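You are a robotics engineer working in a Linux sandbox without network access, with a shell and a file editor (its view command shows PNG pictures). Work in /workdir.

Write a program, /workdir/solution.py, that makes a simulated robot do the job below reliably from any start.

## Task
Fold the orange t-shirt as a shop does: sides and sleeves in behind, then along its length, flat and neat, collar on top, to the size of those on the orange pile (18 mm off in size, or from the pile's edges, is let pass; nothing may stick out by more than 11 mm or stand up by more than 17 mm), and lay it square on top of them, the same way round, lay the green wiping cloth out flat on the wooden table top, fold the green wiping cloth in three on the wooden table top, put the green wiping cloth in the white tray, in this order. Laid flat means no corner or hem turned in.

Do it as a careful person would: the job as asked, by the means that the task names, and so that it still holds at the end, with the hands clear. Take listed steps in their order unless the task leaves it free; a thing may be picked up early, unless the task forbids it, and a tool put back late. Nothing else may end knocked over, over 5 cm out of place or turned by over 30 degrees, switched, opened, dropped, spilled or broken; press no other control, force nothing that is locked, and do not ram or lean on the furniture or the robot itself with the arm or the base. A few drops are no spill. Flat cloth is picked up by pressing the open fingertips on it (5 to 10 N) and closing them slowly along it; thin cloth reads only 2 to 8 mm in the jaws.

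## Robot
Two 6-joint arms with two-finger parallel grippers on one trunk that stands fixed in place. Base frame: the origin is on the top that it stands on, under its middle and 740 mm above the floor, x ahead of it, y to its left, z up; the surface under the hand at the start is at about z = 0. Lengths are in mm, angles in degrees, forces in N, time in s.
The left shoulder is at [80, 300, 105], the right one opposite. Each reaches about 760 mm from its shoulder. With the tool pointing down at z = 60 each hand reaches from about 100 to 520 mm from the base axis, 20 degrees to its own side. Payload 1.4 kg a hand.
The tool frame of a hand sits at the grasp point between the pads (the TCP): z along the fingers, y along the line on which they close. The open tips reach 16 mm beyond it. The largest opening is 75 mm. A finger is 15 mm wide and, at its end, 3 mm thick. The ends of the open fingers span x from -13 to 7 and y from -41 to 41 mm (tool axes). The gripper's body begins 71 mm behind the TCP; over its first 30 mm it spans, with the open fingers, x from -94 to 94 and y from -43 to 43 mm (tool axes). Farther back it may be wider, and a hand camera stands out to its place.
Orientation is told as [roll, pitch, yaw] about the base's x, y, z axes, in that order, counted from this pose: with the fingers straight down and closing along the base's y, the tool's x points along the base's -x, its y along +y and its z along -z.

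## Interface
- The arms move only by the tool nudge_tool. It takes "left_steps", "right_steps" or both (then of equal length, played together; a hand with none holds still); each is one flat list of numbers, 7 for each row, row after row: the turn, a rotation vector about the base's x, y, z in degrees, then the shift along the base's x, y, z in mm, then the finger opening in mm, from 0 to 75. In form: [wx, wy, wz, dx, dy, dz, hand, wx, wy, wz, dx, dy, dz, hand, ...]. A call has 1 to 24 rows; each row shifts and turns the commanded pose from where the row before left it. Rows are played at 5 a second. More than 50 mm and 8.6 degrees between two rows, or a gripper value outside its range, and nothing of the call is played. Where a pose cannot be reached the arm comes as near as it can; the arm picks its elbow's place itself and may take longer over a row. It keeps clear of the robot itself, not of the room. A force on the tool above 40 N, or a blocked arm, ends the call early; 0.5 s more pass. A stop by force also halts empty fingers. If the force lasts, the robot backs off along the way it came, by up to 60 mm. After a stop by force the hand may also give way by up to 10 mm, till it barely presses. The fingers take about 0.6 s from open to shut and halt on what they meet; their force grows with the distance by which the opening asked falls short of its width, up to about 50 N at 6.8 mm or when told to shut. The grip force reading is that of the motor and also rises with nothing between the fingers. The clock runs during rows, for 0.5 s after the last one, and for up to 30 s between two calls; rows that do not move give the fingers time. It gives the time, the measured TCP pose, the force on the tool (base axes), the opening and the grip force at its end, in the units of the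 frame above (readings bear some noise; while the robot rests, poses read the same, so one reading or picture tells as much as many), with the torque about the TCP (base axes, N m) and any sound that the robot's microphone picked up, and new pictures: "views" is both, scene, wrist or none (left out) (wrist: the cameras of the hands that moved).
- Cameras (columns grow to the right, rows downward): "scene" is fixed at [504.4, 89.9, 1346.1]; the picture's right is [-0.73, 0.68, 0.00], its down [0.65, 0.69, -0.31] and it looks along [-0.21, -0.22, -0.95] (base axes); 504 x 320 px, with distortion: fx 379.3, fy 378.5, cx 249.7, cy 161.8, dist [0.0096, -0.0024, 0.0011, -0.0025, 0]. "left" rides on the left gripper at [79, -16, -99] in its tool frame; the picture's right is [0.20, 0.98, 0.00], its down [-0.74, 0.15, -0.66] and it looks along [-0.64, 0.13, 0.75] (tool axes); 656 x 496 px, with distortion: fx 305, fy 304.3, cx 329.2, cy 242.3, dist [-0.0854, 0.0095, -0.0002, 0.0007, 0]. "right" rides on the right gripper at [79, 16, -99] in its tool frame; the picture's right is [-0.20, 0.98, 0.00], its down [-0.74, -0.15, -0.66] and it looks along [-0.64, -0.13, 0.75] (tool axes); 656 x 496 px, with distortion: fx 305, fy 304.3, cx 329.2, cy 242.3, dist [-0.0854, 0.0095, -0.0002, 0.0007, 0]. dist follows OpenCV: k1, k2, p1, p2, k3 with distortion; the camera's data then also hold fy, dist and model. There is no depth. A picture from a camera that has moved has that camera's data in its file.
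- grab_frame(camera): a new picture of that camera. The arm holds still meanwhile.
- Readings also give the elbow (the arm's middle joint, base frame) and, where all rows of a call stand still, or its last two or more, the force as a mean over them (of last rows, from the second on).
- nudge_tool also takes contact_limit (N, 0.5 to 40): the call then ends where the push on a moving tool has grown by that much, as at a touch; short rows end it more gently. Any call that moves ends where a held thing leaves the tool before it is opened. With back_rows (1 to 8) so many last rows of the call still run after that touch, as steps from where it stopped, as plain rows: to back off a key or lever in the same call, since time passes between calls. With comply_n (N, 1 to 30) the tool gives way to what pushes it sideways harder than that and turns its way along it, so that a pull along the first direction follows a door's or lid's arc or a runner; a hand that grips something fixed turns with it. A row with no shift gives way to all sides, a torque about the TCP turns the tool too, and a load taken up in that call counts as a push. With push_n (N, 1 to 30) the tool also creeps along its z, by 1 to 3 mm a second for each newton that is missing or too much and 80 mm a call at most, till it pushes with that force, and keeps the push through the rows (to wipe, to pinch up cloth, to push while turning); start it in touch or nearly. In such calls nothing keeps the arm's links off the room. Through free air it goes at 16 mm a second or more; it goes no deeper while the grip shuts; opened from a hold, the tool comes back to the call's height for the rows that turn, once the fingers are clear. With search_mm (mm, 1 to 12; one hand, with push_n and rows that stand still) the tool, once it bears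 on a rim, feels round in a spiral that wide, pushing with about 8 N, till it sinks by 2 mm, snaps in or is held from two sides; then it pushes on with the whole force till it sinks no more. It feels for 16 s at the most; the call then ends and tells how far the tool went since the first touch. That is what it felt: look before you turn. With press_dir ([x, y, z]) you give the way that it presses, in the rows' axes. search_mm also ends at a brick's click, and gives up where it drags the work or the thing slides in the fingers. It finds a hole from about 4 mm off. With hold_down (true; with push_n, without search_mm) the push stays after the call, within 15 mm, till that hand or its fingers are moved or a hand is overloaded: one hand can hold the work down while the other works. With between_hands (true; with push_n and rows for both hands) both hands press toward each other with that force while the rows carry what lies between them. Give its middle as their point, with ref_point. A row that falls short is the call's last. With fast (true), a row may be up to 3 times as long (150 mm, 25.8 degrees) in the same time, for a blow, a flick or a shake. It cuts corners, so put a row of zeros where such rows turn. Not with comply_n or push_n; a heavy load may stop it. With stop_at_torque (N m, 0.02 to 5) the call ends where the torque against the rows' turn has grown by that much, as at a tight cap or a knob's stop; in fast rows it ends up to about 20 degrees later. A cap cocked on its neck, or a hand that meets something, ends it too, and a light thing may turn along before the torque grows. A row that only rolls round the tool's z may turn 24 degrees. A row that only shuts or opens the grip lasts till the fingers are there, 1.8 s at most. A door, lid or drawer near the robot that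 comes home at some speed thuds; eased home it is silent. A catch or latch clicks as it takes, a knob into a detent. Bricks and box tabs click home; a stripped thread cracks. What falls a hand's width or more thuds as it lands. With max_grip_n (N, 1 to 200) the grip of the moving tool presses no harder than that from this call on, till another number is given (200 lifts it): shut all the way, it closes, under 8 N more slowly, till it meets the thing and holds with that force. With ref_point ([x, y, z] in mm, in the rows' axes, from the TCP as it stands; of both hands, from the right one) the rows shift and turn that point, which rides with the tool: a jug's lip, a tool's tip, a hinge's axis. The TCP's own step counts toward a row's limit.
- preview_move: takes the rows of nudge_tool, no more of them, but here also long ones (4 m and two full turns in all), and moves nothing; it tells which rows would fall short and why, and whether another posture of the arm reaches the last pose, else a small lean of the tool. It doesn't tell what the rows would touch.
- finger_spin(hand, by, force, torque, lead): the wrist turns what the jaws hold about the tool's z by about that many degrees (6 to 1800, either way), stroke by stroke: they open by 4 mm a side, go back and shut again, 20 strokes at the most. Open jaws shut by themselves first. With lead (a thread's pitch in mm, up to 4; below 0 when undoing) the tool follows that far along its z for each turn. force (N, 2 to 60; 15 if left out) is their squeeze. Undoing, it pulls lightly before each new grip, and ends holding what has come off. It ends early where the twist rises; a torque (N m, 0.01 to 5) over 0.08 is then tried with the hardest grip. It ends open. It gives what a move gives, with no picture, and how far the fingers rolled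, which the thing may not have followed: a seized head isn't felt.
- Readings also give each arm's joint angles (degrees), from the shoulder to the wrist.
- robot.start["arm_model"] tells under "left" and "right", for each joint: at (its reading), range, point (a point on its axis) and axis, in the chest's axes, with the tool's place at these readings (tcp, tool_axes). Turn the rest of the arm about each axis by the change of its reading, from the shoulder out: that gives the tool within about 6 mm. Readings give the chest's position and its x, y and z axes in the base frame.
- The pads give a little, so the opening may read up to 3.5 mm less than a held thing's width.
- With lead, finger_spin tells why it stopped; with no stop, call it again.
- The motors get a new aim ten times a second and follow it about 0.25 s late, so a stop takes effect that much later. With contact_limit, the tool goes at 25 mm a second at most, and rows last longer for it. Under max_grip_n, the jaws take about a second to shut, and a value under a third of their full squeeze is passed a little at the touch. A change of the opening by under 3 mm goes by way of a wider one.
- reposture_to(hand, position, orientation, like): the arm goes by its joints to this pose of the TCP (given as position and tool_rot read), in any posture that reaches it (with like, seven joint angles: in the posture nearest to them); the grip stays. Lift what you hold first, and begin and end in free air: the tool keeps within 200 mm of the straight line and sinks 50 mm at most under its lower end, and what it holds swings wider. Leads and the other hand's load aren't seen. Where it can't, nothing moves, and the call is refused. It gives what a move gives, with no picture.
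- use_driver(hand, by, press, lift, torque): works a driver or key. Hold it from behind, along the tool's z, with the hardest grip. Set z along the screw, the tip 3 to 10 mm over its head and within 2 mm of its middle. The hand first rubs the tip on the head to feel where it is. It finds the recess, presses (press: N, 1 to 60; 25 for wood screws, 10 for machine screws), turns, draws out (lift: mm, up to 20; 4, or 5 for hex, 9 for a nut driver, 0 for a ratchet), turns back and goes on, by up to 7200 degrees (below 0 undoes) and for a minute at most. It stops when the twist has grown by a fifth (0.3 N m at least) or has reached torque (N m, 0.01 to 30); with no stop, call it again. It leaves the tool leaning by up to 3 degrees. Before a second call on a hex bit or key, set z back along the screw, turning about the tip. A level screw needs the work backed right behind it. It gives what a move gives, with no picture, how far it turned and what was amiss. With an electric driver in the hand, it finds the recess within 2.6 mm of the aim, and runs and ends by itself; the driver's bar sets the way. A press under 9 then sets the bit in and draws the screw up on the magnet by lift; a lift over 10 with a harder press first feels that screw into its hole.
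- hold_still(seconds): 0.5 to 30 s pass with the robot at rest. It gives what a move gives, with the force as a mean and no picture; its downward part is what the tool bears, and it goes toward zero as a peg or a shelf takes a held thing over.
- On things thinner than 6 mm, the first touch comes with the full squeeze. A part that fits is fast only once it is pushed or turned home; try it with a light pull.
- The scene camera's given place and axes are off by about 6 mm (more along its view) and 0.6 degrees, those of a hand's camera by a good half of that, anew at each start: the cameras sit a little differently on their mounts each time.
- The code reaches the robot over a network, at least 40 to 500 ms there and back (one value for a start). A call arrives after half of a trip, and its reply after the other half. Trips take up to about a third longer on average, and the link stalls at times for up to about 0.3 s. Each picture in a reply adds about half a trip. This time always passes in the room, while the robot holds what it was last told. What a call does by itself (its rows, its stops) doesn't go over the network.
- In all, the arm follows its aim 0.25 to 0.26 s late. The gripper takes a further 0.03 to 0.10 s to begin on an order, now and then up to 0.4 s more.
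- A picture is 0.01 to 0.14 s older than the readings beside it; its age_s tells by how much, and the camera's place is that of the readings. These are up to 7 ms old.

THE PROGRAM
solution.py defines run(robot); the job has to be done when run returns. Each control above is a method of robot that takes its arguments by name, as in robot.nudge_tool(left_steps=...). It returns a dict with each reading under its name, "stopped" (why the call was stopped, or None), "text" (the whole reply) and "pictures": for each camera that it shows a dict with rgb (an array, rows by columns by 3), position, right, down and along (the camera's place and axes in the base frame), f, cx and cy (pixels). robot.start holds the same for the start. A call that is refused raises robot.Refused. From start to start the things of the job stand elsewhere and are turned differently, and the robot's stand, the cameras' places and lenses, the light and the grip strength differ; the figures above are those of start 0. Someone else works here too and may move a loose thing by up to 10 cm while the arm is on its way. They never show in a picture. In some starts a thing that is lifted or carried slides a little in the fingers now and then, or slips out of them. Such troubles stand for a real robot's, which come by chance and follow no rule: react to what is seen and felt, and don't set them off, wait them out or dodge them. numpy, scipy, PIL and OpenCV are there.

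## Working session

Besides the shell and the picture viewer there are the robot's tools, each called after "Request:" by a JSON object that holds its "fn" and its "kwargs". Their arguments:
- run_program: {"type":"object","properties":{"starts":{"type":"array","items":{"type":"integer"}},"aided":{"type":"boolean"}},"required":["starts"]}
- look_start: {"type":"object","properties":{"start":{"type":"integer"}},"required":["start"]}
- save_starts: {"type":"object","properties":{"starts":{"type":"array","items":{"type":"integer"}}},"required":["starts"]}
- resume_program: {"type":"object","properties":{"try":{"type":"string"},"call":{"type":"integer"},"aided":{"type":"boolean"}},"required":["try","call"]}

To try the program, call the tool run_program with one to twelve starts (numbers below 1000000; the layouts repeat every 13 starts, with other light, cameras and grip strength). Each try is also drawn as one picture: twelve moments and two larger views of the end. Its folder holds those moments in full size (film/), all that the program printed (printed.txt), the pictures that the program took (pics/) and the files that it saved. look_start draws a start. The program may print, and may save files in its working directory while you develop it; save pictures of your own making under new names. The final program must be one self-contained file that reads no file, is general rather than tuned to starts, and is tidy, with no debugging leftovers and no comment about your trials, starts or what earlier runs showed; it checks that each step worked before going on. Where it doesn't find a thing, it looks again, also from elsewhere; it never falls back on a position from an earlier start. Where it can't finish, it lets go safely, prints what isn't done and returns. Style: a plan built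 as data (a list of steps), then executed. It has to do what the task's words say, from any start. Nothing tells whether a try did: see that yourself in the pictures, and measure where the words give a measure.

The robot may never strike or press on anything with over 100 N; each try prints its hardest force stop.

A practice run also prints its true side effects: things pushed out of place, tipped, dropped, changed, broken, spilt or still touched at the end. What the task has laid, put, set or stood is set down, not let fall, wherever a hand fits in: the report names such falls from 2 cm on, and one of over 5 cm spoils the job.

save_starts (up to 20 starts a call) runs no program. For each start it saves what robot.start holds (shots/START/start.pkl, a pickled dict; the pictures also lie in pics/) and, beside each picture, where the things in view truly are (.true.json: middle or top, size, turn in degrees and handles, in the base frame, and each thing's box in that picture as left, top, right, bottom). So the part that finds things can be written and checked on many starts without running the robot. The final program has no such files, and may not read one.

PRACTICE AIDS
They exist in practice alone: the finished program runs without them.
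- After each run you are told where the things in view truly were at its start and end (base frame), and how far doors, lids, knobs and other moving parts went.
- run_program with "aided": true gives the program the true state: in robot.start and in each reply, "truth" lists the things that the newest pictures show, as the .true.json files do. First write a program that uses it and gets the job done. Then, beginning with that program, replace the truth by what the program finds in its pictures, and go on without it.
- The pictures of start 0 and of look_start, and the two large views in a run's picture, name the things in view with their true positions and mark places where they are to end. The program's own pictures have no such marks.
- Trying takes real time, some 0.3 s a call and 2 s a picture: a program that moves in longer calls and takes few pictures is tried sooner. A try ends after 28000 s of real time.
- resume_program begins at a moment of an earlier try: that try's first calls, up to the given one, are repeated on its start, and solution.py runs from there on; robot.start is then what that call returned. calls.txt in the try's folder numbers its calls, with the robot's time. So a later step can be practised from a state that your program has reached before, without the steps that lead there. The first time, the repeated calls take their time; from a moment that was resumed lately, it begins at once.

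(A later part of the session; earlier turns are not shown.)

```bash
cd /workdir; cat src/g_green.py; cat src/dev.py; cat src/e12.py
```

```text
# --------------------------------------------------------- the green cloth

CLOTH_LONG, CLOTH_SHORT = 378.0, 247.0
CLOTH_AREA = CLOTH_LONG * CLOTH_SHORT
MAT = Frame((385.0, -258.0), 18.0)
TRAY_OUTLINE = ((90, 155), (-90, 155))
G = dict(inset=18.0, bite=24.0, outside=24.0, force=7.0, thickness=4.0, drop=20.0, back=0.0, tilt=0.0, opening=40.0, slide=0.0,
         spin=0.5, roll=45.0, fold_drop=18.0)


class Tip:
    """A convex point of an outline; `square` says from 0 to 1 how much it looks like one of the cloth's own corners."""

    def __init__(self, xy, normal, angle=90.0, square=1.0):
        self.xy, self.normal, self.angle, self.square = xy, normal, angle, square


def tips_of(patch):
    ring = ndimage.gaussian_filter1d(patch.outline, 1.2, axis=0, mode="wrap")
    run = np.r_[0, np.cumsum(np.linalg.norm(np.diff(ring, axis=0), axis=1))]

    def at(offset):
        return np.column_stack([np.interp(run + offset, run, ring[:, k], period=run[-1] + 2) for k in (0, 1)])

    def angle(a, b):
        return np.degrees(np.arccos(np.clip((a * b).sum(1) / np.linalg.norm(a, axis=1) / np.linalg.norm(b, axis=1), -1, 1)))

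    near, wide = angle(at(22) - ring, at(-22) - ring), angle(at(50) - at(10), at(-50) - at(-10))
    sharp = np.where(patch.distance((at(22) + at(-22)) / 2) < 0, near, 180)
    middle = (at(40) + at(-40)) / 2
    tips = []
    for k in np.nonzero((sharp < 145) & (sharp == ndimage.minimum_filter1d(sharp, 25, mode="wrap")))[0]:
        square = math.exp(-(max(wide[k] - 92, 0) / 20) ** 2 - (max(85 - wide[k], 0) / 50) ** 2 - (max(near[k] - 106, 0) / 10) ** 2)
        tips.append(Tip(ring[k], heading_of(ring[k] - middle[k]), near[k], square))
    return tips


def green_in(rig, picture):
    report(rig, picture, "green wiping cloth", 4)  #dev
    found = picture.patches("green", 3.0, 4000)
    check(found, "the green cloth is not in sight")
    log("green", found[0].centre, found[0].area, [(t.xy.round().tolist(), round(t.angle), round(t.square, 2)) for t in tips_of(found[0])])  #dev
    return found[0]


def find_green(rig, job):
    """Looks at the green cloth with the right arm swung away from it."""
    def aside():
        return job.green_at is None or job.green_at[1] < -470

    for _ in range(2):
        was_aside = aside()
        rig.park({**PARKED, "right": 35.0} if was_aside else PARKED)
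        cloth = green_in(rig, rig.look("scene"))
        job.green_at = cloth.centre
        if aside() == was_aside:
            break
    return cloth


def tip_grips(rig, side, tip, rough=False):
    """The pinches on a tip that the arm can make, as (cost, grip, the arm's skeleton), cheapest first."""
    arm, found = rig.arms[side], []
    inset, bite, outside = (20, 28, 24) if rough else (G["inset"], G["bite"], G["outside"])
    start = tip.xy - inset * along(tip.normal)
    radial = arm.outward(start)
    if side == "left" and np.linalg.norm(start - rig.arms["right"].base[:2]) < 150:
        return found
    for heading in radial + np.arange(-112.5, 113, 7.5):
        skew = wrap(heading + 90 - tip.normal, 180)
        grip = Grip(start, tip.normal + skew, bite, wrap(heading), at_tip(tip.xy, tip.normal, inset), outside, G["thickness"] + 2 * rough)
        jaws = rig.offsets.to_arm(side, grip.jaws)
        if abs(skew) > 50 or np.linalg.norm(jaws - arm.base[:2]) < 140 + 50 * max(math.cos(math.radians(heading - radial)), 0):
            continue
        tool, room = pinching_tool(rig, side, grip, [0])
        if room > 5:
            cost = abs(skew) + 0.9 * math.degrees(math.acos(min(-tool[2, 2], 1))) + 0.1 * abs(heading - radial)
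            found.append((cost, grip, rig.skeleton(side, Pose(at_height(jaws, 20), tool))))
    return sorted(found, key=lambda choice: choice[0])


def pair_grips(choices):
    """The cheapest of both hands' choices that keep the arms apart; None if there are none."""
    for left, right in sorted(((a, b) for a in choices["left"] for b in choices["right"]), key=lambda pair: pair[0][0] + pair[1][0]):
        if spatial.distance.cdist(left[2], right[2]).min() > 118:
            return {"left": left[1], "right": right[1]}
    return None


def edge_worth(cloth, left, right):
    """How much the line between two tips looks like one free edge of the cloth, which the hands can take from there."""
    line = Frame(right.xy, heading_of(left.xy - right.xy))
    span, across = np.linalg.norm(left.xy - right.xy), line.local(cloth.outline)[:, 1]
    slant = wrap(line.heading - 90 - MAT.heading)
    edge = min((CLOTH_SHORT, CLOTH_LONG), key=lambda size: abs(span + 15 - size))
    if not (-110 < slant < 85 and -75 < span - edge < 22):
        return -math.inf
    overhang, hollow = min(across.max(), -across.min()), cloth.distance(np.linspace(left.xy, right.xy, 9)[3:]).max()
    return (left.square + right.square + math.exp(-((span - edge + 8) / 35) ** 2) + 1.2 * (edge == CLOTH_SHORT)
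            - overhang / 50 - hollow / 50 - abs(slant) / 400)


def best_pair(rig, cloth, held=None):
    """Grips on the two tips that most likely end one free edge; None if no pair is promising. The left hand may hold one."""
    tips = tips_of(cloth)
    lefts = [Tip(held.jaws + 15 * along(held.normal), held.normal, square=0.5)] if held else tips
    pairs = sorted(((edge_worth(cloth, a, b), a, b) for a in lefts for b in tips if a is not b), key=lambda pair: -pair[0])
    for worth, left, right in pairs[:4]:
        if worth > 1.0:
            grips = pair_grips({"left": [(0, held, rig.skeleton("left", rig.aim["left"]))] if held else tip_grips(rig, "left", left, left.square < 0.3),
                                "right": tip_grips(rig, "right", right, right.square < 0.3)})
            log("pair", left.xy, right.xy, round(worth, 2), bool(grips))  #dev
            if grips:
                return grips
    return None


def lay_by_two(rig, grips, way):
    """Lifts the cloth between both hands, draws it taut, and lays it out along the mat toward its far end (way +1) or near end."""
    starts = {side: rig.aim[side].tip[:2] for side in SIDES}
    across, centre = starts["left"] - starts["right"], (starts["left"] + starts["right"]) / 2
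    slant, width = wrap(heading_of(across) - 90 - MAT.heading), np.linalg.norm(across)
    spins = {}
    for side, sign in HANDED.items():
        grip, arm = grips[side], rig.arms[side]
        radial = arm.outward(MAT.place(150 * way, 140 * sign))
        grip.heading = arm.outward(starts[side]) + wrap(grip.heading - arm.outward(starts[side]))
        wish = grip.heading - slant + wrap(MAT.heading + sign * (60 + 15 * sign if way > 0 else 90) - grip.normal + slant)
        spins[side] = np.clip(wish, radial - 85, radial + 85) - grip.heading

    def poses(centre, z, width, share=1.0, tilt=0.0):
        frame, goals = Frame(centre, MAT.heading + slant * (1 - share)), {}
        for side, sign in HANDED.items():
            tool = held_tool(side, frame.heading, grips[side].heading + spins[side] * share - frame.heading, 10 * share * (tilt == 0))
            tool = turn(at_height(along(frame.heading + 45 * sign - 90), 0), tilt) @ tool
            goals[side] = rig.tilted(side, frame.place(0, sign * width / 2), z, tool, 0)
        return goals

    def follow(rows, speed):
        carry(rig, {side: [row[side] for row in rows] for side in SIDES}, speed=speed)

    def course(width):
        """How far the cloth hangs down from hands that far apart, and where they begin and end to lay it."""
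        depth = float(np.interp(width, (245, 285), (CLOTH_LONG - 15, CLOTH_SHORT - 15)))
        ends, left = ((-178, depth - 138), 114) if way > 0 else ((depth - 50, -90), 235)
        return depth, *(rig.offsets.to_arm("right", MAT.place(u, left - width / 2)) for u in ends)

    depth, first, last = course(width)
    follow([poses(centre + (first - centre) * ease(t), 25 + depth * min(1, 1.4 * t) ** 0.8, width, ease(t))
            for t in np.linspace(0, 1, 9)[1:]], 300)
    for _ in range(10):
        width += 14
        follow([poses(course(width)[1], depth + 25, width)], 150)
        reached = np.linalg.norm(rig.read("left").tip - rig.read("right").tip)
        log("taut", round(width), round(reached))  #dev
        if width - reached > 20 or reached > 420:
            break
    width = reached + 6
    depth, first, last = course(width)
    SEE and snap(rig, "hang"); [wrist(rig, s, "hang") for s in SIDES if SEE]  #dev
    floor = (G["drop"] if way > 0 else 14) + rig.contact("left", last)
    turning = max(floor, 42) if G["back"] and way > 0 else floor
    rows = [poses(first + (last - first) * t, turning + (depth + 12 - turning) * (1 - t), width, tilt=G["tilt"] * t * (way > 0)) for t in np.linspace(0, 1, 11)]
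    if G["back"] and way > 0:
        rows.append(poses(last - G["back"] * MAT.axes[0], floor, width - 0.5 * G["back"], tilt=G["tilt"]))
    follow(rows, 240)
    for side, grip in grips.items():
        grip.heading, grip.normal = grip.heading + spins[side], grip.normal + spins[side]
        grip.edge = rig.read(side).tip[:2] + rig.offsets.at(side, last)[0] + grip.bite * along(grip.normal)


def release(rig):
    [wrist(rig, s, "laid") for s in SIDES]  #dev
    let_go(rig, {side: MAT.heading + 45 * sign for side, sign in HANDED.items()}, G["opening"], G["slide"])
    [wrist(rig, s, "freed") for s in SIDES]  #dev


def trail(rig, cloth, grip):
    """The right hand hangs the cloth from a grip and trails it over the table. Gives the cloth's tail end."""
    pinch(rig, cloth, {"right": grip}, G["force"], sure=False)
    length = math.hypot(CLOTH_LONG, CLOTH_SHORT)
    first, last = np.array([310.0, 20.0]), np.array([330.0, -490.0])
    rig.move({"right": [rig.pose("right", grip.pose.tip[:2], 120, grip.heading, 0)]}, speed=300)
    stop = rig.travel({"right": rig.pose("right", (grip.pose.tip[:2] + [420, -220]) / 2, length - 60, None, 0)})
    stop = stop or rig.travel({"right": rig.pose("right", first, length - 20, None, 0)})
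    check(stop is None, stop)
    carry(rig, {"right": [rig.pose("right", first + (last - first) * t, 16 + (length - 36) * (1 - t) ** 1.1, None, 0)
                          for t in np.linspace(0, 1, 9)[1:]]}, speed=300)
    grip.heading = rig.arms["right"].outward(last)
    grip.normal = grip.heading - 90
    kite = green_in(rig, rig.look("scene"))
    head = rig.read("right").tip[:2] + rig.offsets.at("right", last)[0]
    end = kite.outline[np.argmax(np.linalg.norm(kite.outline - head, axis=1))]
    behind = kite.points[np.linalg.norm(kite.points - end, axis=1) < 55].mean(axis=0)
    log("tail", end, round(np.linalg.norm(end - head)))  #dev
    return kite, head, Tip(end, heading_of(end - behind))


def open_up(rig, cloth):
    """Gets hold of two opposite corners, each the tail end of the trailed cloth, and lays it out hanging from that diagonal."""
    choices = [(tip, *options[0]) for tip in tips_of(cloth) if tip.xy[1] > -700
               for options in [tip_grips(rig, "right", tip, True)] if options]
    check(choices, "no tip of the green cloth is within reach")
    grip = min(choices, key=lambda c: c[0].angle - 0.25 * np.linalg.norm(c[0].xy - cloth.centre) + 0.1 * c[1])[2]
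    for enough in (378, 350, 0):
        cloth, head, tail = trail(rig, cloth, grip)
        if np.linalg.norm(tail.xy - head) > enough:
            break
        let_go(rig, {"right": -90})
        options = tip_grips(rig, "right", tail, True)
        check(options, "the green cloth's tail is out of reach")
        grip = options[0][1]
    options = tip_grips(rig, "left", tail, True)
    check(options, "the green cloth's tail is out of reach")
    other = options[0][1]
    pinch(rig, cloth, {"left": other}, G["force"], sure=False)
    lay_by_two(rig, {"left": other, "right": grip}, -1)
    let_go(rig, {"right": -90}, 40, 10)
    rig.park({"right": PARKED["right"]})
    cloth = green_in(rig, rig.look("scene"))
    grips = best_pair(rig, cloth, other)
    check(grips, "the green cloth shows no corner next to the one in the hand")
    pinch(rig, cloth, {"right": grips["right"]}, G["force"], sure=False)
    lay_by_two(rig, grips, 1)
    release(rig)


def spread(rig, cloth, grips):
    """Hangs the cloth from the two corners of one edge and draws it out flat."""
    pinch(rig, cloth, grips, G["force"], sure=False)
    lay_by_two(rig, grips, 1)
    release(rig)


def draw_out(rig, frame, u, v, stretch=80.0):
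    """Unrolls the corner (u, v) from under the cloth by drawing the opposite corner away from it."""
    way = -unit(frame.place(u, v) - frame.origin)
    start = frame.place(-u, -v) - 40 * way
    slide(rig, {"right": [start, start + stretch * way]})


def rub_out(rig, frame, u, v, inside=95.0, stretch=60.0):
    way = -np.sign([u, v]) @ frame.axes / math.sqrt(2)
    start = frame.place(u, v) + inside * way
    slide(rig, {"right": [start, start + stretch * way, start]})


def draw_near(rig, job, near):
    """Both hands press on the near end of the cloth and draw it along the mat till that end lies at u = near."""
    frame, length, width = box_frame(find_green(rig, job), MAT.heading)
    u, v = MAT.local(frame.place(-length / 2, 0))
    log("draw near", round(u), round(v), round(frame.heading), round(length), round(width))  #dev
    if u > near + 20:
        most = 0.35 * (u - near)
        goal = Frame(MAT.place(near, v - np.clip(v, -most, most)), frame.heading + np.clip(MAT.heading - frame.heading, -5, 5))
        slide(rig, {side: [frame.place(42 - length / 2, sign * (width / 2 - 38)), goal.place(42, sign * (width / 2 - 38))]
                    for side, sign in HANDED.items()})


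def lies_flat(cloth):
    frame, length, width = box_frame(cloth, MAT.heading)
    corners = np.array([frame.place(u * length / 2, v * width / 2) for u in (-1, 1) for v in (-1, 1)])
    log("flat?", frame.origin, round(frame.heading), round(length), round(width), round(cloth.area / CLOTH_AREA, 3), cloth.distance(corners))  #dev
    return length > width + 60 and cloth.area > 0.95 * length * width and cloth.area > 0.93 * CLOTH_AREA and cloth.distance(corners).max() < 11


def lay_flat(rig, job, rounds=6):
    for _ in range(rounds):
        cloth = find_green(rig, job)
        if cloth.area > 0.8 * CLOTH_AREA and lies_flat(cloth):
            return
        pair = best_pair(rig, cloth) if cloth.area > 0.42 * CLOTH_AREA else None
        try:
            spread(rig, cloth, pair) if pair else open_up(rig, cloth)
            job.green_at = MAT.origin
        except Setback as trouble:
            log("SETBACK", trouble)  #dev
            put_down(rig)
    raise Setback("the green cloth does not lie flat")


def corner_grips(rig, cloth, frame, length, width, way):
    """Grips on the two near corners (way -1) or far corners (way +1) of an oblong."""
    choices = {}
    for side, sign in HANDED.items():
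        normal = frame.heading + 90 - 90 * way + 45 * way * sign
        corner = cloth.outline[np.argmin(np.linalg.norm(cloth.outline - frame.place(way * length / 2, sign * width / 2), axis=1))]
        choices[side] = tip_grips(rig, side, Tip(corner, normal))
    grips = pair_grips(choices)
    check(grips, "the corners of the green cloth are out of reach")
    return grips


def fold_third(rig, job, way, parts):
    """Folds the near end (way -1) or far end (way +1) over, as one of so many parts."""
    cloth = find_green(rig, job)
    frame, length, width = box_frame(cloth, MAT.heading)
    log("cloth", frame.origin, round(frame.heading), round(length), round(width))  #dev
    outward = frame.heading + 90 - 90 * way
    grips = corner_grips(rig, cloth, frame, length, width, way)
    pinch(rig, cloth, grips, G["force"])
    line = frame.place(way * (length / 2 - length / parts + 2), 0)
    near = MAT.local(frame.place(-length / 2, 0))[0]
    shift = (way < 0) * np.clip(-185 - near, -140, 0) * frame.axes[0]
    hinge = at_height(along(outward - 90), 0)

    def pose(side, t):
        grip = grips[side]
        flap = (grip.jaws - line) @ along(outward)
        radial = rig.arms[side].outward(line)
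        heading = radial + wrap(grip.heading - radial)
        spin = np.clip(heading - 2 * G["spin"] * wrap(grip.normal - outward), radial - 105, radial + 105) - heading
        tool = turn(hinge, (G["roll"] if way < 0 else 15) * min(1, 1.5 * ease(t))) @ held_tool(side, frame.heading, heading - frame.heading + spin * ease(t), 10 * t)
        xy = grip.pose.tip[:2] + shift - (2 * flap - 6) * ease(t) * along(outward)
        return rig.tilted(side, xy, rig.contact(side, xy) + 8 + (G["fold_drop"] - 8) * t + 0.7 * flap * math.sin(math.pi * t), tool, 0)

    carry(rig, {side: [pose(side, t) for t in np.linspace(0, 1, 12)] for side in SIDES}, speed=150)
    settle(rig, {side: pose(side, 1) for side in SIDES})
    [wrist(rig, s, "folded") for s in SIDES]  #dev
    let_go(rig, dict.fromkeys(SIDES, outward + 180), 24, 45)
    [wrist(rig, s, "ffreed") for s in SIDES]  #dev


def find_tray(rig, picture):
    tray, xy = Block("white", TRAY_OUTLINE, 0.0, 25.0), TABLE.points()
    white = picture.mapped(picture.score["white"] > 0, 20)
    reach = np.linalg.norm(xy - rig.arms["left"].base[:2], axis=2)
    share = tray.search(white & (xy[..., 0] > 90) & (xy[..., 1] < 440) & (reach < 600), picture.mapped(picture.wood, 20) & ~white, np.arange(-44, 45, 4))
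    check(share > 0.35, "the tray is not in sight")
    align(tray, [Sighting(picture, "white")])
    return tray


def into_tray(rig, job):
    cloth = find_green(rig, job)
    frame, length, width = box_frame(cloth, MAT.heading)
    log("cloth", frame.origin, round(frame.heading), round(length), round(width))  #dev
    tray = find_tray(rig, rig.look("scene"))
    berth = Berth(tray, 4.0, 25, 1, 25, (0.0, -6.0))
    grips = end_grips(cloth, frame, length, -1, 140, 28, outside=10, thickness=5)
    berth.survey(rig, 35, 70)
    pinch(rig, cloth, grips, G["force"])
    hand_over(rig, grips, frame, length, berth, 6, 6, 14)
    let_go(rig, dict.fromkeys(SIDES, berth.block.frame.heading), 26, 14)


# ---- development helpers
import pickle, time, os
from PIL import Image
class Spy:
    def __init__(self, robot):
        self._r=robot; self.start=robot.start; self.Refused=robot.Refused; self.log=[]; self.rig=None; self.t0=time.time(); self.n=0
    def __getattr__(self,name):
        f=getattr(self._r,name)
        def g(**kw):
            t=time.time(); r=f(**kw); self.n+=1
            e={k:v for k,v in r.items() if k not in ('pictures',)}
            e['name']=name; e['kw']=kw; e['wall']=time.time()-t; e['n']=self.n
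            e['pictures']={c:{k:v for k,v in p.items() if k!='rgb'} for c,p in r.get('pictures',{}).items()}
            if self.rig: e['aim']={s:(p.tip.copy(),p.tool.copy(),p.opening) for s,p in self.rig.aim.items()}
            self.log.append(e); pickle.dump(self.log,open('log.pkl','wb'))
            return r
        return g
LOG=open('log.txt','a')
def log(*a): print(*a,file=LOG,flush=True)
def begin(robot):
    np.set_printoptions(precision=1,suppress=True,linewidth=200)
    spy=Spy(robot); rig=Rig(spy); spy.rig=rig
    if robot.start['clock']>0:
        for s in SIDES:
            if robot.start[s+'_gripper_force']>10: rig.aim[s].opening=0.0
    return rig
def show(rig,tag,sides=SIDES):
    out=f"{rig.robot.n:3d} {tag:8s} t={rig.reply['clock']:.1f}"
    for s in sides:
        m=rig.read(s); a=rig.aim[s]
        out+=f" |{s[0]} {m.tip} err{m.tip-a.tip} rot{turn_between(a.tool,m.tool)} F{np.array(rig.reply[s+'_force'])} w{rig.reply[s+'_grip_width']}"
    log(out,rig.reply['stopped'] or '',*[l for l in rig.reply['text'].splitlines() if 'out of reach' in l])
def truth(rig,name='orange t-shirt'):
    for t in rig.reply.get('truth',[]):
        if t['name']==name: return t
TOP=Grid((-50,760),(450,-760)[::-1],1.5)
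def snap(rig,tag,cam='scene',z=2):
    c=rig.look(cam)
    save_top(rig,c,tag,z); return c
def save_top(rig,c,tag,z=2):
    Image.fromarray(TOP.draw(c,c.rgb,z,cv2.INTER_CUBIC)).save(f'top_{rig.robot.n:03d}_{tag}.png')

def which(robot):
    import glob
    p=robot.start['pictures']['scene']['position']
    return int(min(CAMS,key=lambda k:np.linalg.norm(np.array(CAMS[k])-p)))
CAMS={0: [504.4, 89.9, 1346.1], 1: [657.8, 113.0, 1298.2], 2: [538.9, 39.7, 1346.7], 3: [221.1, 33.4, 1367.3], 4: [371.0, 203.2, 1333.9], 5: [231.8, 300.6, 1301.3], 6: [-83.5, 68.6, 1317.0], 7: [182.2, 162.7, 1345.7], 8: [295.8, 113.9, 1351.2], 9: [238.7, -38.4, 1376.9], 10: [242.8, -23.6, 1384.8], 11: [586.4, 89.8, 1326.5], 12: [473.3, -31.8, 1370.1], 13: [461.3, 89.8, 1353.7], 14: [414.0, 115.2, 1352.2], 15: [185.5, 184.8, 1338.6], 16: [258.2, -22.1, 1375.0], 17: [376.7, 205.4, 1329.9], 18: [323.6, 127.8, 1357.2], 19: [261.7, 149.4, 1353.6], 20: [201.1, 102.3, 1362.0], 21: [164.5, 70.5, 1359.2], 22: [216.5, 106.3, 1353.1], 23: [347.6, 185.0, 1341.0], 24: [416.5, 158.6, 1342.9], 25: [482.9, 178.9, 1326.6], 26: [125.7, 239.5, 1317.8], 27: [359.0, 260.8, 1313.8], 28: [257.8, 142.1, 1353.8], 29: [18.8, 227.9, 1297.1], 30: [507.2, 139.2, 1332.9], 31: [293.5, 139.6, 1355.1], 32: [393.2, 206.7, 1331.2], 33: [217.7, 83.1, 1367.0], 34: [246.1, 135.0, 1347.4], 35: [255.8, 132.2, 1347.1], 36: [252.5, 170.5, 1347.2], 37: [257.2, -9.7, 1384.2], 38: [331.2, 185.3, 1342.0], 39: [373.1, 159.1, 1347.9]}

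def wrist(rig,side,tag):
    c=rig.look(side); Image.fromarray(c.rgb).save(f'w_{rig.robot.n:03d}_{tag}.png'); return c
def report(rig,c,name,z):
    save_top(rig,c,'s',z); T=truth(rig,name)
    if T: log('TRUTH',rig.robot.n,rig.reply['clock'],{k:v for k,v in T.items() if k in('centre','top_z','own_corners','neck','lies_open')})
def profile(P,F,us=(40,100,170,250,330,410,465)):
    return [[int(round(side_of(P,F,u,sg))) for u in us] for sg in (1,-1)]
def clearance(p): return (p.tcp+HULL@p.tool.T)[:,2].min()
def dump(rig):
    s='right'; A=rig.pose(s,(420,-250),3,0,60)
    rig.travel({s:A.shifted(30*UP)}); rig.move({s:[rig.pressing(s,A,6),rig.pressing(s,A.shifted(.1*UP,0),6)]},grip_speed=80)
    rig.travel({s:rig.pose(s,(560,-250),380,None,0)}); rig.travel({s:rig.pose(s,(800,-290),230,None,0)}); rig.move({s:[rig.aim[s].shifted(UP,60)]},grip_speed=200)
    rig.travel({s:rig.pose(s,(500,-300),200,None,60)})
def attempt(rig,job,f,tries=2,**kw):
    for k in range(tries):
        log('STEP',f.__name__,kw,'call',rig.robot.n)
        try: return f(rig,job,**kw) or True
        except Setback as e: log('SETBACK',e); put_down(rig)
    return False

def prelearn(rig,job):
    shirt=find_shirt(rig,job,3); ax=shirt_frame(shirt)[0]
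    rig.travel({s:rig.pose(s,cuff_of(shirt,ax,g)[1]+[-30,-30*g],48,0,60) for s,g in HANDED.items()})
    for s in SIDES:
        v=sight(rig,s,'orange'); align(shirt,[v]); learn(rig,s,v)
    rig.park({'left':0})
SEE=True
def corner_errors(rig, frame):
    T=truth(rig,'green wiping cloth')
    if not T: return {(1,1):30,(1,-1):30,(-1,1):0,(-1,-1):0}
    C=np.array(T['own_corners'])[:,:2]; L=frame.local(C); out={}
    for u in (-1,1):
        for v in (-1,1): out[u,v]=C[np.argmin(np.linalg.norm(L-[u*189,v*123.5],axis=1))]
    best=None
    for drop in [(),((1,1),),((1,-1),),((1,1),(1,-1))]:
        keys=[k for k in out if k not in drop]; A=np.array([[k[0]*189,k[1]*123.5] for k in keys]); B=np.array([out[k] for k in keys])
        a,b=A-A.mean(0),B-B.mean(0); h=math.degrees(math.atan2((a[:,0]*b[:,1]-a[:,1]*b[:,0]).sum(),(a*b).sum()))
        if len(keys)==2: h=(h+2*frame.heading)/3
        F=Frame((0,0),h); F=Frame(B.mean(0)-A.mean(0)@F.axes,h); E={k:F.local(out[k])-[k[0]*189,k[1]*123.5] for k in out}
        best=E
        if max(np.linalg.norm(E[k]) for k in keys)<4: break
    log('CORNERS',{k:(-e*k).round().astype(int).tolist() for k,e in best.items()},'top',T['top_z'],'open',T['lies_open'])
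    return {k:np.linalg.norm(e) for k,e in best.items()}

def green_trials(rig,job,n):
    global SEE
    rng=np.random.default_rng(n); SEE=False; cycle=0
    def vary():
        size=[(12,16,16),(15,20,20),(18,24,24)][rng.integers(3)]
        end=[(8,0),(20,0),(34,0),(8,20),(18,20)][rng.integers(5)]
        G.update(inset=size[0],bite=size[1],outside=size[2],drop=end[0],back=end[1],tilt=[0,0,25,-25][rng.integers(4)],opening=[24,50][rng.integers(2)],slide=[0,0,25][rng.integers(3)])
        log('VARIANT',G)
    while rig.reply['clock']<400:
        try:
            cloth=find_green(rig,job); flat=cloth.area>0.85*CLOTH_AREA
            if flat:
                frame,length,width=box_frame(cloth,MAT.heading); flat=length>width+60
            if flat:
                lies_flat(cloth); E=corner_errors(rig,frame); cycle+=1
                bad=[v for v in (-1,1) if E[1,v]>12]
                for how in [[draw_near,rub_out],[rub_out,draw_near],[draw_out,rub_out]][(cycle+n)%3]:
                    if not bad: break
                    near=Frame(frame.place(189-length/2,0),frame.heading); log('FIX',how.__name__,bad[0])
                    how(rig,job,-190) if how is draw_near else how(rig,near,189,123.5*bad[0]); job.green_at=MAT.origin
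                    cloth=find_green(rig,job); frame,length,width=box_frame(cloth,MAT.heading); lies_flat(cloth); E=corner_errors(rig,frame)
                    bad=[v for v in (-1,1) if E[1,v]>12]
                if rig.reply['clock']>370: break
                vary(); grips=None
                for way in (-1,1):
                    try: grips=corner_grips(rig,cloth,frame,length,width,way); break
                    except Setback as e: log('NO',way,e)
                if grips: log('LAY from',way,{s:round(wrap(g.normal-frame.heading)) for s,g in grips.items()}); spread(rig,cloth,grips); job.green_at=MAT.origin; continue
            vary(); pair=best_pair(rig,cloth) if cloth.area>0.42*CLOTH_AREA else None
            log('LAY','pair' if pair else 'open_up')
            spread(rig,cloth,pair) if pair else open_up(rig,cloth)
            job.green_at=MAT.origin
        except Setback as e:
            log('SETBACK',e); put_down(rig)

def run(robot):
    rig=begin(robot); n=which(robot); job=Job()
    V={1:(dict(),dict(),dict()),
       2:(dict(thickness=0,bite=24),dict(),dict(scoop=30,thickness=9,bite=34)),
       3:(dict(thickness=7,release=(40,10)),dict(),dict(bite=24,thickness=8,roll=30)),
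       5:(dict(thickness=5,bite=18,back=24,release=(40,0)),dict(),dict(bite=36,outside=14,thickness=11,release=(45,45))),
       10:(dict(spin=45,release=(40,20)),dict(),dict(apart=136,drop=22,release=(45,25))),
       7:(dict(spin=90,bite=18,release=(30,40),away=0),dict(),dict(apart=160,drop=6,scoop=38,bite=28,release=(24,40)))}
    W={0:dict(spin=0),4:dict(spin=.5,fold_drop=28),6:dict(spin=1),8:dict(spin=0,fold_drop=28,roll=30),9:dict(spin=.5,fold_drop=10),11:dict(spin=1,roll=55)}
    if n in V:
        a,c,e=V[n]
        for f,kw in [(fold_side,dict(sign=1,drop=15)),(fold_side,dict(sign=-1,drop=22)),(swing_strip,{}),(fold_length,a),(turn_round,c),(stack,e)]:
            if not attempt(rig,job,f,**kw): break
        rig.park(); report(rig,rig.look('scene'),'orange t-shirt',50)
    else:
        G.update(W[n]); prelearn(rig,job); dump(rig); rig.obstacles[job.pile]=68; green_trials(rig,job,n)
        G.update(inset=15,bite=20,outside=20)
        if find_green(rig,job).area>.8*CLOTH_AREA:
            second=[(draw_near,dict(near=-115)),(fold_third,dict(way=1,parts=2))] if n in (0,6,9) else [(fold_third,dict(way=-1,parts=2))]
            for f,kw in [(fold_third,dict(way=-1,parts=3))]+second+[(into_tray,{})]:
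                if not attempt(rig,job,f,**kw): break
            rig.park({'left':-60,'right':-85}); report(rig,rig.look('scene'),'green wiping cloth',10)
```

```bash
cd /workdir; cat tools/mock.py; ls tools runs | head -150; cat tools/seq.py
```

```text
"""kinematic mock: python3 tools/mock.py START ; cloth states are scripted by step name"""
import sys,os,pickle,json,numpy as np,cv2,time
os.makedirs('/tmp/mock',exist_ok=True); os.chdir('/tmp/mock'); os.system('rm -f /tmp/mock/*')
S={}; exec(open('/workdir/solution.py').read(),S); globals().update({k:v for k,v in S.items() if not k.startswith('__')})
n=int(sys.argv[1]); start=pickle.load(open(f'/workdir/shots/{n}/start.pkl','rb')); TT=json.load(open(f'/workdir/shots/{n}/pics/000_scene.true.json'))['things']
T={t['name']:t for t in sorted(TT,key=lambda t:t.get('centre',[0,0,0])[2])}
HALF=np.array([(3,0),(0,30),(-11,60),(1,82),(11,113),(37,170),(88,257),(106,278),(203,222),(197,184),(484,182)],float)
mir=lambda h:np.vstack([h,h[::-1]*[1,-1]]); put=lambda F,p:F.origin+np.array(p,float)@F.axes
neck=np.array(T['orange t-shirt']['neck'][:2]); F0=Frame(neck,0)
STRIP=np.array([(3,0),(-11,60),(8,100),(484,102)],float); box=lambda a,b:[(-a/2,-b/2),(-a/2,b/2),(a/2,b/2),(a/2,-b/2)]
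P=T['folded orange t-shirt']; PF=Frame(P['centre'][:2],P['yaw']-90); W=T['white tray']; WF=Frame(W['centre'][:2],W['yaw'])
gc=np.array(T['green wiping cloth']['centre'][:2])
class World:
    shirt=put(F0,mir(HALF)); green=gc+np.array([(-125,10),(-40,70),(50,60),(85,-35),(20,-105),(-35,-65)]); F=F0; gz=3; sz=3; k=0
w=World()
def render(cam):
    c=Camera(cam); im=np.zeros(c.rgb.shape,np.uint8); im[:]=(170,140,100)
    def poly(p,z,col,z0=None):
        p=np.vstack([np.linspace(a,b,12) for a,b in zip(p,np.roll(p,-1,0))])
        q=c.project(np.column_stack([p,np.full(len(p),z)]))
        if z0 is not None: q=np.vstack([q,c.project(np.column_stack([p,np.full(len(p),z0)]))])
        q=q[q[:,0]>-5000]
        if len(q)>2:
            q=(q*16).astype(np.int32); cv2.fillPoly(im,[cv2.convexHull(q) if z0 is not None else q],col,shift=4)
    poly(put(WF,box(310,180)),25,(190,188,182),0); poly(put(PF,mir(np.array(PILE_OUTLINE,float))),33,(180,90,35),6)
    if w.shirt is not None: poly(w.shirt,w.sz,(200,112,58))
    poly(w.green,w.gz,(50,110,75)); return dict(cam,rgb=cv2.GaussianBlur(im,(0,0),.7))
class Robot:
    class Refused(Exception): pass
    def __init__(s):
        s.start=start; s.r={k:v for k,v in start.items() if k!='pictures'}; s.r['stopped']=None; s.r['text']=''
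        s.arm={d:Arm(d,start) for d in SIDES}; s.tcp={d:np.array(start[d+'_position']) for d in SIDES}; s.w={d:75 for d in SIDES}
        s.R={d:Rotation.from_euler('xyz',start[d+'_tool_rot'],degrees=True).as_matrix()@FINGERS_DOWN for d in SIDES}; s.worst={}
    def slack(s):
        v=s.tcp['left']+s.R['left']@TIP-s.tcp['right']-s.R['right']@TIP; lim=420 if step[0]=='open_up' and not getattr(w,'bat',0) else 220
        return unit(v)*max(np.linalg.norm(v)-lim,0) if step[0] in('open_up','spread') and max(s.w.values())<1 and s.tcp['right'][2]>150 else 0
    def out(s):
        for d in SIDES:
            tcp=s.tcp[d].copy(); tcp[2]+=max(0,2-(tcp+s.R[d]@TIP)[2])
            s.r[d+'_position']=tcp+(s.slack() if d=='right' else 0); s.r[d+'_tool_rot']=Rotation.from_matrix(s.R[d]@FINGERS_DOWN).as_euler('xyz',degrees=True); s.r[d+'_grip_width']=max(s.w[d],2.5)
        return dict(s.r)
    def nudge_tool(s,left_steps=None,right_steps=None,fast=False,**kw):
        st={d:np.reshape(v,(-1,7)) for d,v in (('left',left_steps),('right',right_steps)) if v}; N=len(next(iter(st.values()))); assert N<=24; msg={}
        was=getattr(s,'pin',False)
        for k in range(N):
            for d,t in st.items():
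                r=t[k]; f=3 if fast else 1; assert np.linalg.norm(r[:3])<=8.6*f and np.linalg.norm(r[3:6])<=50*f,(d,k,r)
                s.tcp[d]=s.tcp[d]+r[3:6]; s.R[d]=Rotation.from_rotvec(r[:3],degrees=True).as_matrix()@s.R[d]; s.w[d]=r[6]
                p=Pose(s.tcp[d]+s.R[d]@TIP,s.R[d]); q,m=s.arm[d].solve(p.tip,p.tool)
                if m<.5 or abs(q[5])>118: msg['limit'+d]=(q.round(),round(m))
                if clearance(p)<12: msg['low'+d]=round(clearance(p))
                pts=p.tcp+HULL@p.tool.T; ins=(np.abs(PF.local(pts[:,:2]))<[125,110]).all(1)
                if ins.any() and pts[ins,2].min()<(72 if w.shirt is None else 45): msg['pile'+d]=round(pts[ins,2].min())
            if pts[:,1].max()>440: msg['wall']=round(pts[:,1].max())
            class G: arms=s.arm
            g=spatial.distance.cdist(*[Rig.skeleton(G,d,Pose(s.tcp[d]+s.R[d]@TIP,s.R[d])) for d in SIDES]).min()
            if g<118: msg['gap']=min(round(g),msg.get('gap',999))
        if msg: S['log']('   !!',msg)
        s.r['clock']+=N*.2+.7
        s.pin=any(v<1 for v in s.w.values()) and (was or (step[0] not in('swing_strip','draw_out','rub_out','draw_near') and any(s.w[d]<1 and s.tcp[d][2]<25 for d in SIDES)))
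        if s.pin: s.held={d:s.tcp[d].copy() for d in SIDES}; script(s,'hold')
        elif was: script(s,'free')
        if step[0] in('swing_strip','draw_out','rub_out','draw_near') and N>8 and not fast: script(s,'free')
        return s.out()
    def reposture_to(s,**kw): return s.out()
    def grab_frame(s,camera):
        cam=dict(start['pictures'][camera]); r=s.out()
        if camera in SIDES:
            g=1 if camera=='right' else -1; R=s.R[camera]
            cam['position']=r[camera+'_position']+R@[79,16*g,-99]; cam['right']=R@[-0.2028*g,0.9792,0]; cam['down']=R@[-0.7390,-0.1531*g,-0.6561]; cam['along']=R@[-0.6425,-0.1331*g,0.7547]
        r['pictures']={camera:render(cam)}; return r
step=['']
for name in ('fold_side','swing_strip','fold_length','turn_round','draw_near','stack','open_up','spread','draw_out','rub_out','dump','fold_third','into_tray'):
    def wrapf(f):
        def g(*a,**k): step[0]=f.__name__; step[1:]=[a,k]; S['log']('>>',f.__name__); return f(*a,**k)
        g.__name__=f.__name__; return g
    if name in S: S[name]=wrapf(S[name])
def script(r,ev):
    st=step[0]; job=step[1][1] if len(step)>1 and len(step[1])>1 else None
    if st=='fold_side' and ev=='hold' and r.tcp['right'][2]>25:
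        w.shirt=put(F0,np.vstack([STRIP,(HALF if step[2].get('sign',1)>0 else STRIP)[::-1]*[1,-1]]))
    if st=='open_up' and ev=='hold' and r.w['left']>1 and r.tcp['right'][1]<-440 and r.tcp['right'][0]>300 and r.tcp['right'][2]<40:
        w.green=np.array([(330,-490),(270,-290),(320,-150 if w.k==0 else -80),(390,-270)]); w.k+=1
    if st=='open_up' and ev=='hold' and r.w['left']<1 and r.w['right']>1: w.bat=1; w.green=put(MAT,[(-90,250),(117,115),(58,25),(117,-65),(-90,-200)])
    if ev!='free' or (st=='swing_strip' and r.w['right']>1): return
    if st=='swing_strip' and not hasattr(w,'sw'):
        w.sw=1; G=S['strip_goal'](step[1][0],job,495,203); w.F=Frame(G.place(11,0),G.heading); w.k=0; w.shirt=put(w.F,mir(STRIP)); w.sz=9
    if st=='fold_length': w.shirt=put(Frame(w.F.place(365,0),w.F.heading),box(244,212)); w.sz=13
    if st=='turn_round': w.shirt=put(Frame((462,min(-172,P['centre'][1]-297)),step[2].get('final',384)-7),box(244,212))
    if st=='draw_near':
        near=step[2].get('near',step[1][-1]); w.green=w.green+(near-MAT.local(w.green)[:,0].min())*MAT.axes[0]
    if st=='dump': w.shirt=None
    if st=='stack': w.shirt=put(PF,box(244,212)); w.sz=54
    if st=='open_up' and r.tcp['left'][1]<100: w.green=put(MAT,[(-138,-123),(-138,123),(200,123),(240,70),(240,-123)])
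    if st=='spread':
        w.m=getattr(w,'m',0)+1
        w.green=put(Frame(MAT.place(51,0),18),box(375,245))
    if st=='draw_out': w.green=w.green+([-50,-62] if step[1][3]>0 else [-77,21])
    if st=='fold_third':
        w.j=getattr(w,'j',0)+1; w.green=put(Frame(MAT.place(66,0),18),box(252,245)) if w.j==1 else put(Frame(MAT.place(0 if step[2]['way']<0 else -72,0),18),box(128,245))
    if st=='into_tray': w.green=put(WF,box(245,128))
r=Robot(); t=time.process_time(); S['run'](r); print('clock',r.r['clock'],'cpu',time.process_time()-t)
runs:
003_start1
004_start1
004_start3
006_start16
006_start22
006_start29
006_start3
006_start35
006_start9
007_start1
007_start10
007_start11
007_start2
007_start4
007_start5
007_start6
007_start7
008_start0
008_start1
008_start10
008_start11
008_start12
008_start2
008_start3
008_start4
008_start5
008_start6
008_start7
008_start8
009_start1
009_start10
009_start11
009_start2
009_start4
009_start5
009_start6
009_start7
010_start10
011_start5
012_start1
012_start10
012_start11
012_start2
012_start4
012_start5
012_start6
012_start9
013_start0
013_start1
013_start10
013_start11
013_start2
013_start3
013_start4
013_start5
013_start6
013_start7
013_start8
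013_start9
014_start0
014_start1
014_start10
014_start11
014_start2
014_start3
014_start4
014_start5
014_start6
014_start7
014_start8
014_start9
015_start1
016_start0
016_start1
016_start10
016_start11
016_start2
016_start3
016_start4
016_start5
016_start6
016_start7
016_start8
016_start9
017_start10
017_start12
017_start15
017_start19
017_start2
017_start20
017_start6
017_start7
017_start8
018_start0
018_start1
018_start10
018_start11
018_start2
018_start3
018_start4
018_start5
018_start6
018_start7
018_start8
018_start9

tools:
build.sh
col.py
crops.py
flex.py
lib.py
mock.py
mont.py
pinches.py
reach.py
seq.py
sum.sh
t1.py
t2.py
t3.py
t4.py
t5.py
t6.py
t7.py
t8.py
t9.py
tops.py
txt.py
import sys,glob
from PIL import Image, ImageDraw
# usage: seq.py width cols x0,x1,y0,y1 pattern... ; all files in a grid
w=int(sys.argv[1]); cols=int(sys.argv[2]); x0,x1,y0,y1=map(float,sys.argv[3].split(','))
box=[int(v/1.5) for v in (450-y1,760-x1,450-y0,760-x0)]
h=int(w*(box[3]-box[1])/(box[2]-box[0]))
cells=[]
for r in sys.argv[4:]:
    fs=sorted(glob.glob(r)); cells+=fs+[None]*(-len(fs)%cols)
W=Image.new('RGB',(w*cols,h*(len(cells)//cols)))
for k,f in enumerate(cells):
    if f:
        im=Image.open(f).crop(box).resize((w,h),Image.LANCZOS)
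        ImageDraw.Draw(im).text((3,3),f.split('/')[-2][9:]+' '+f.split('/')[-1][4:-4],fill=(0,0,255)); W.paste(im,(w*(k%cols),h*(k//cols)))
W.save('/workdir/v/a.png'); print(W.size)
```

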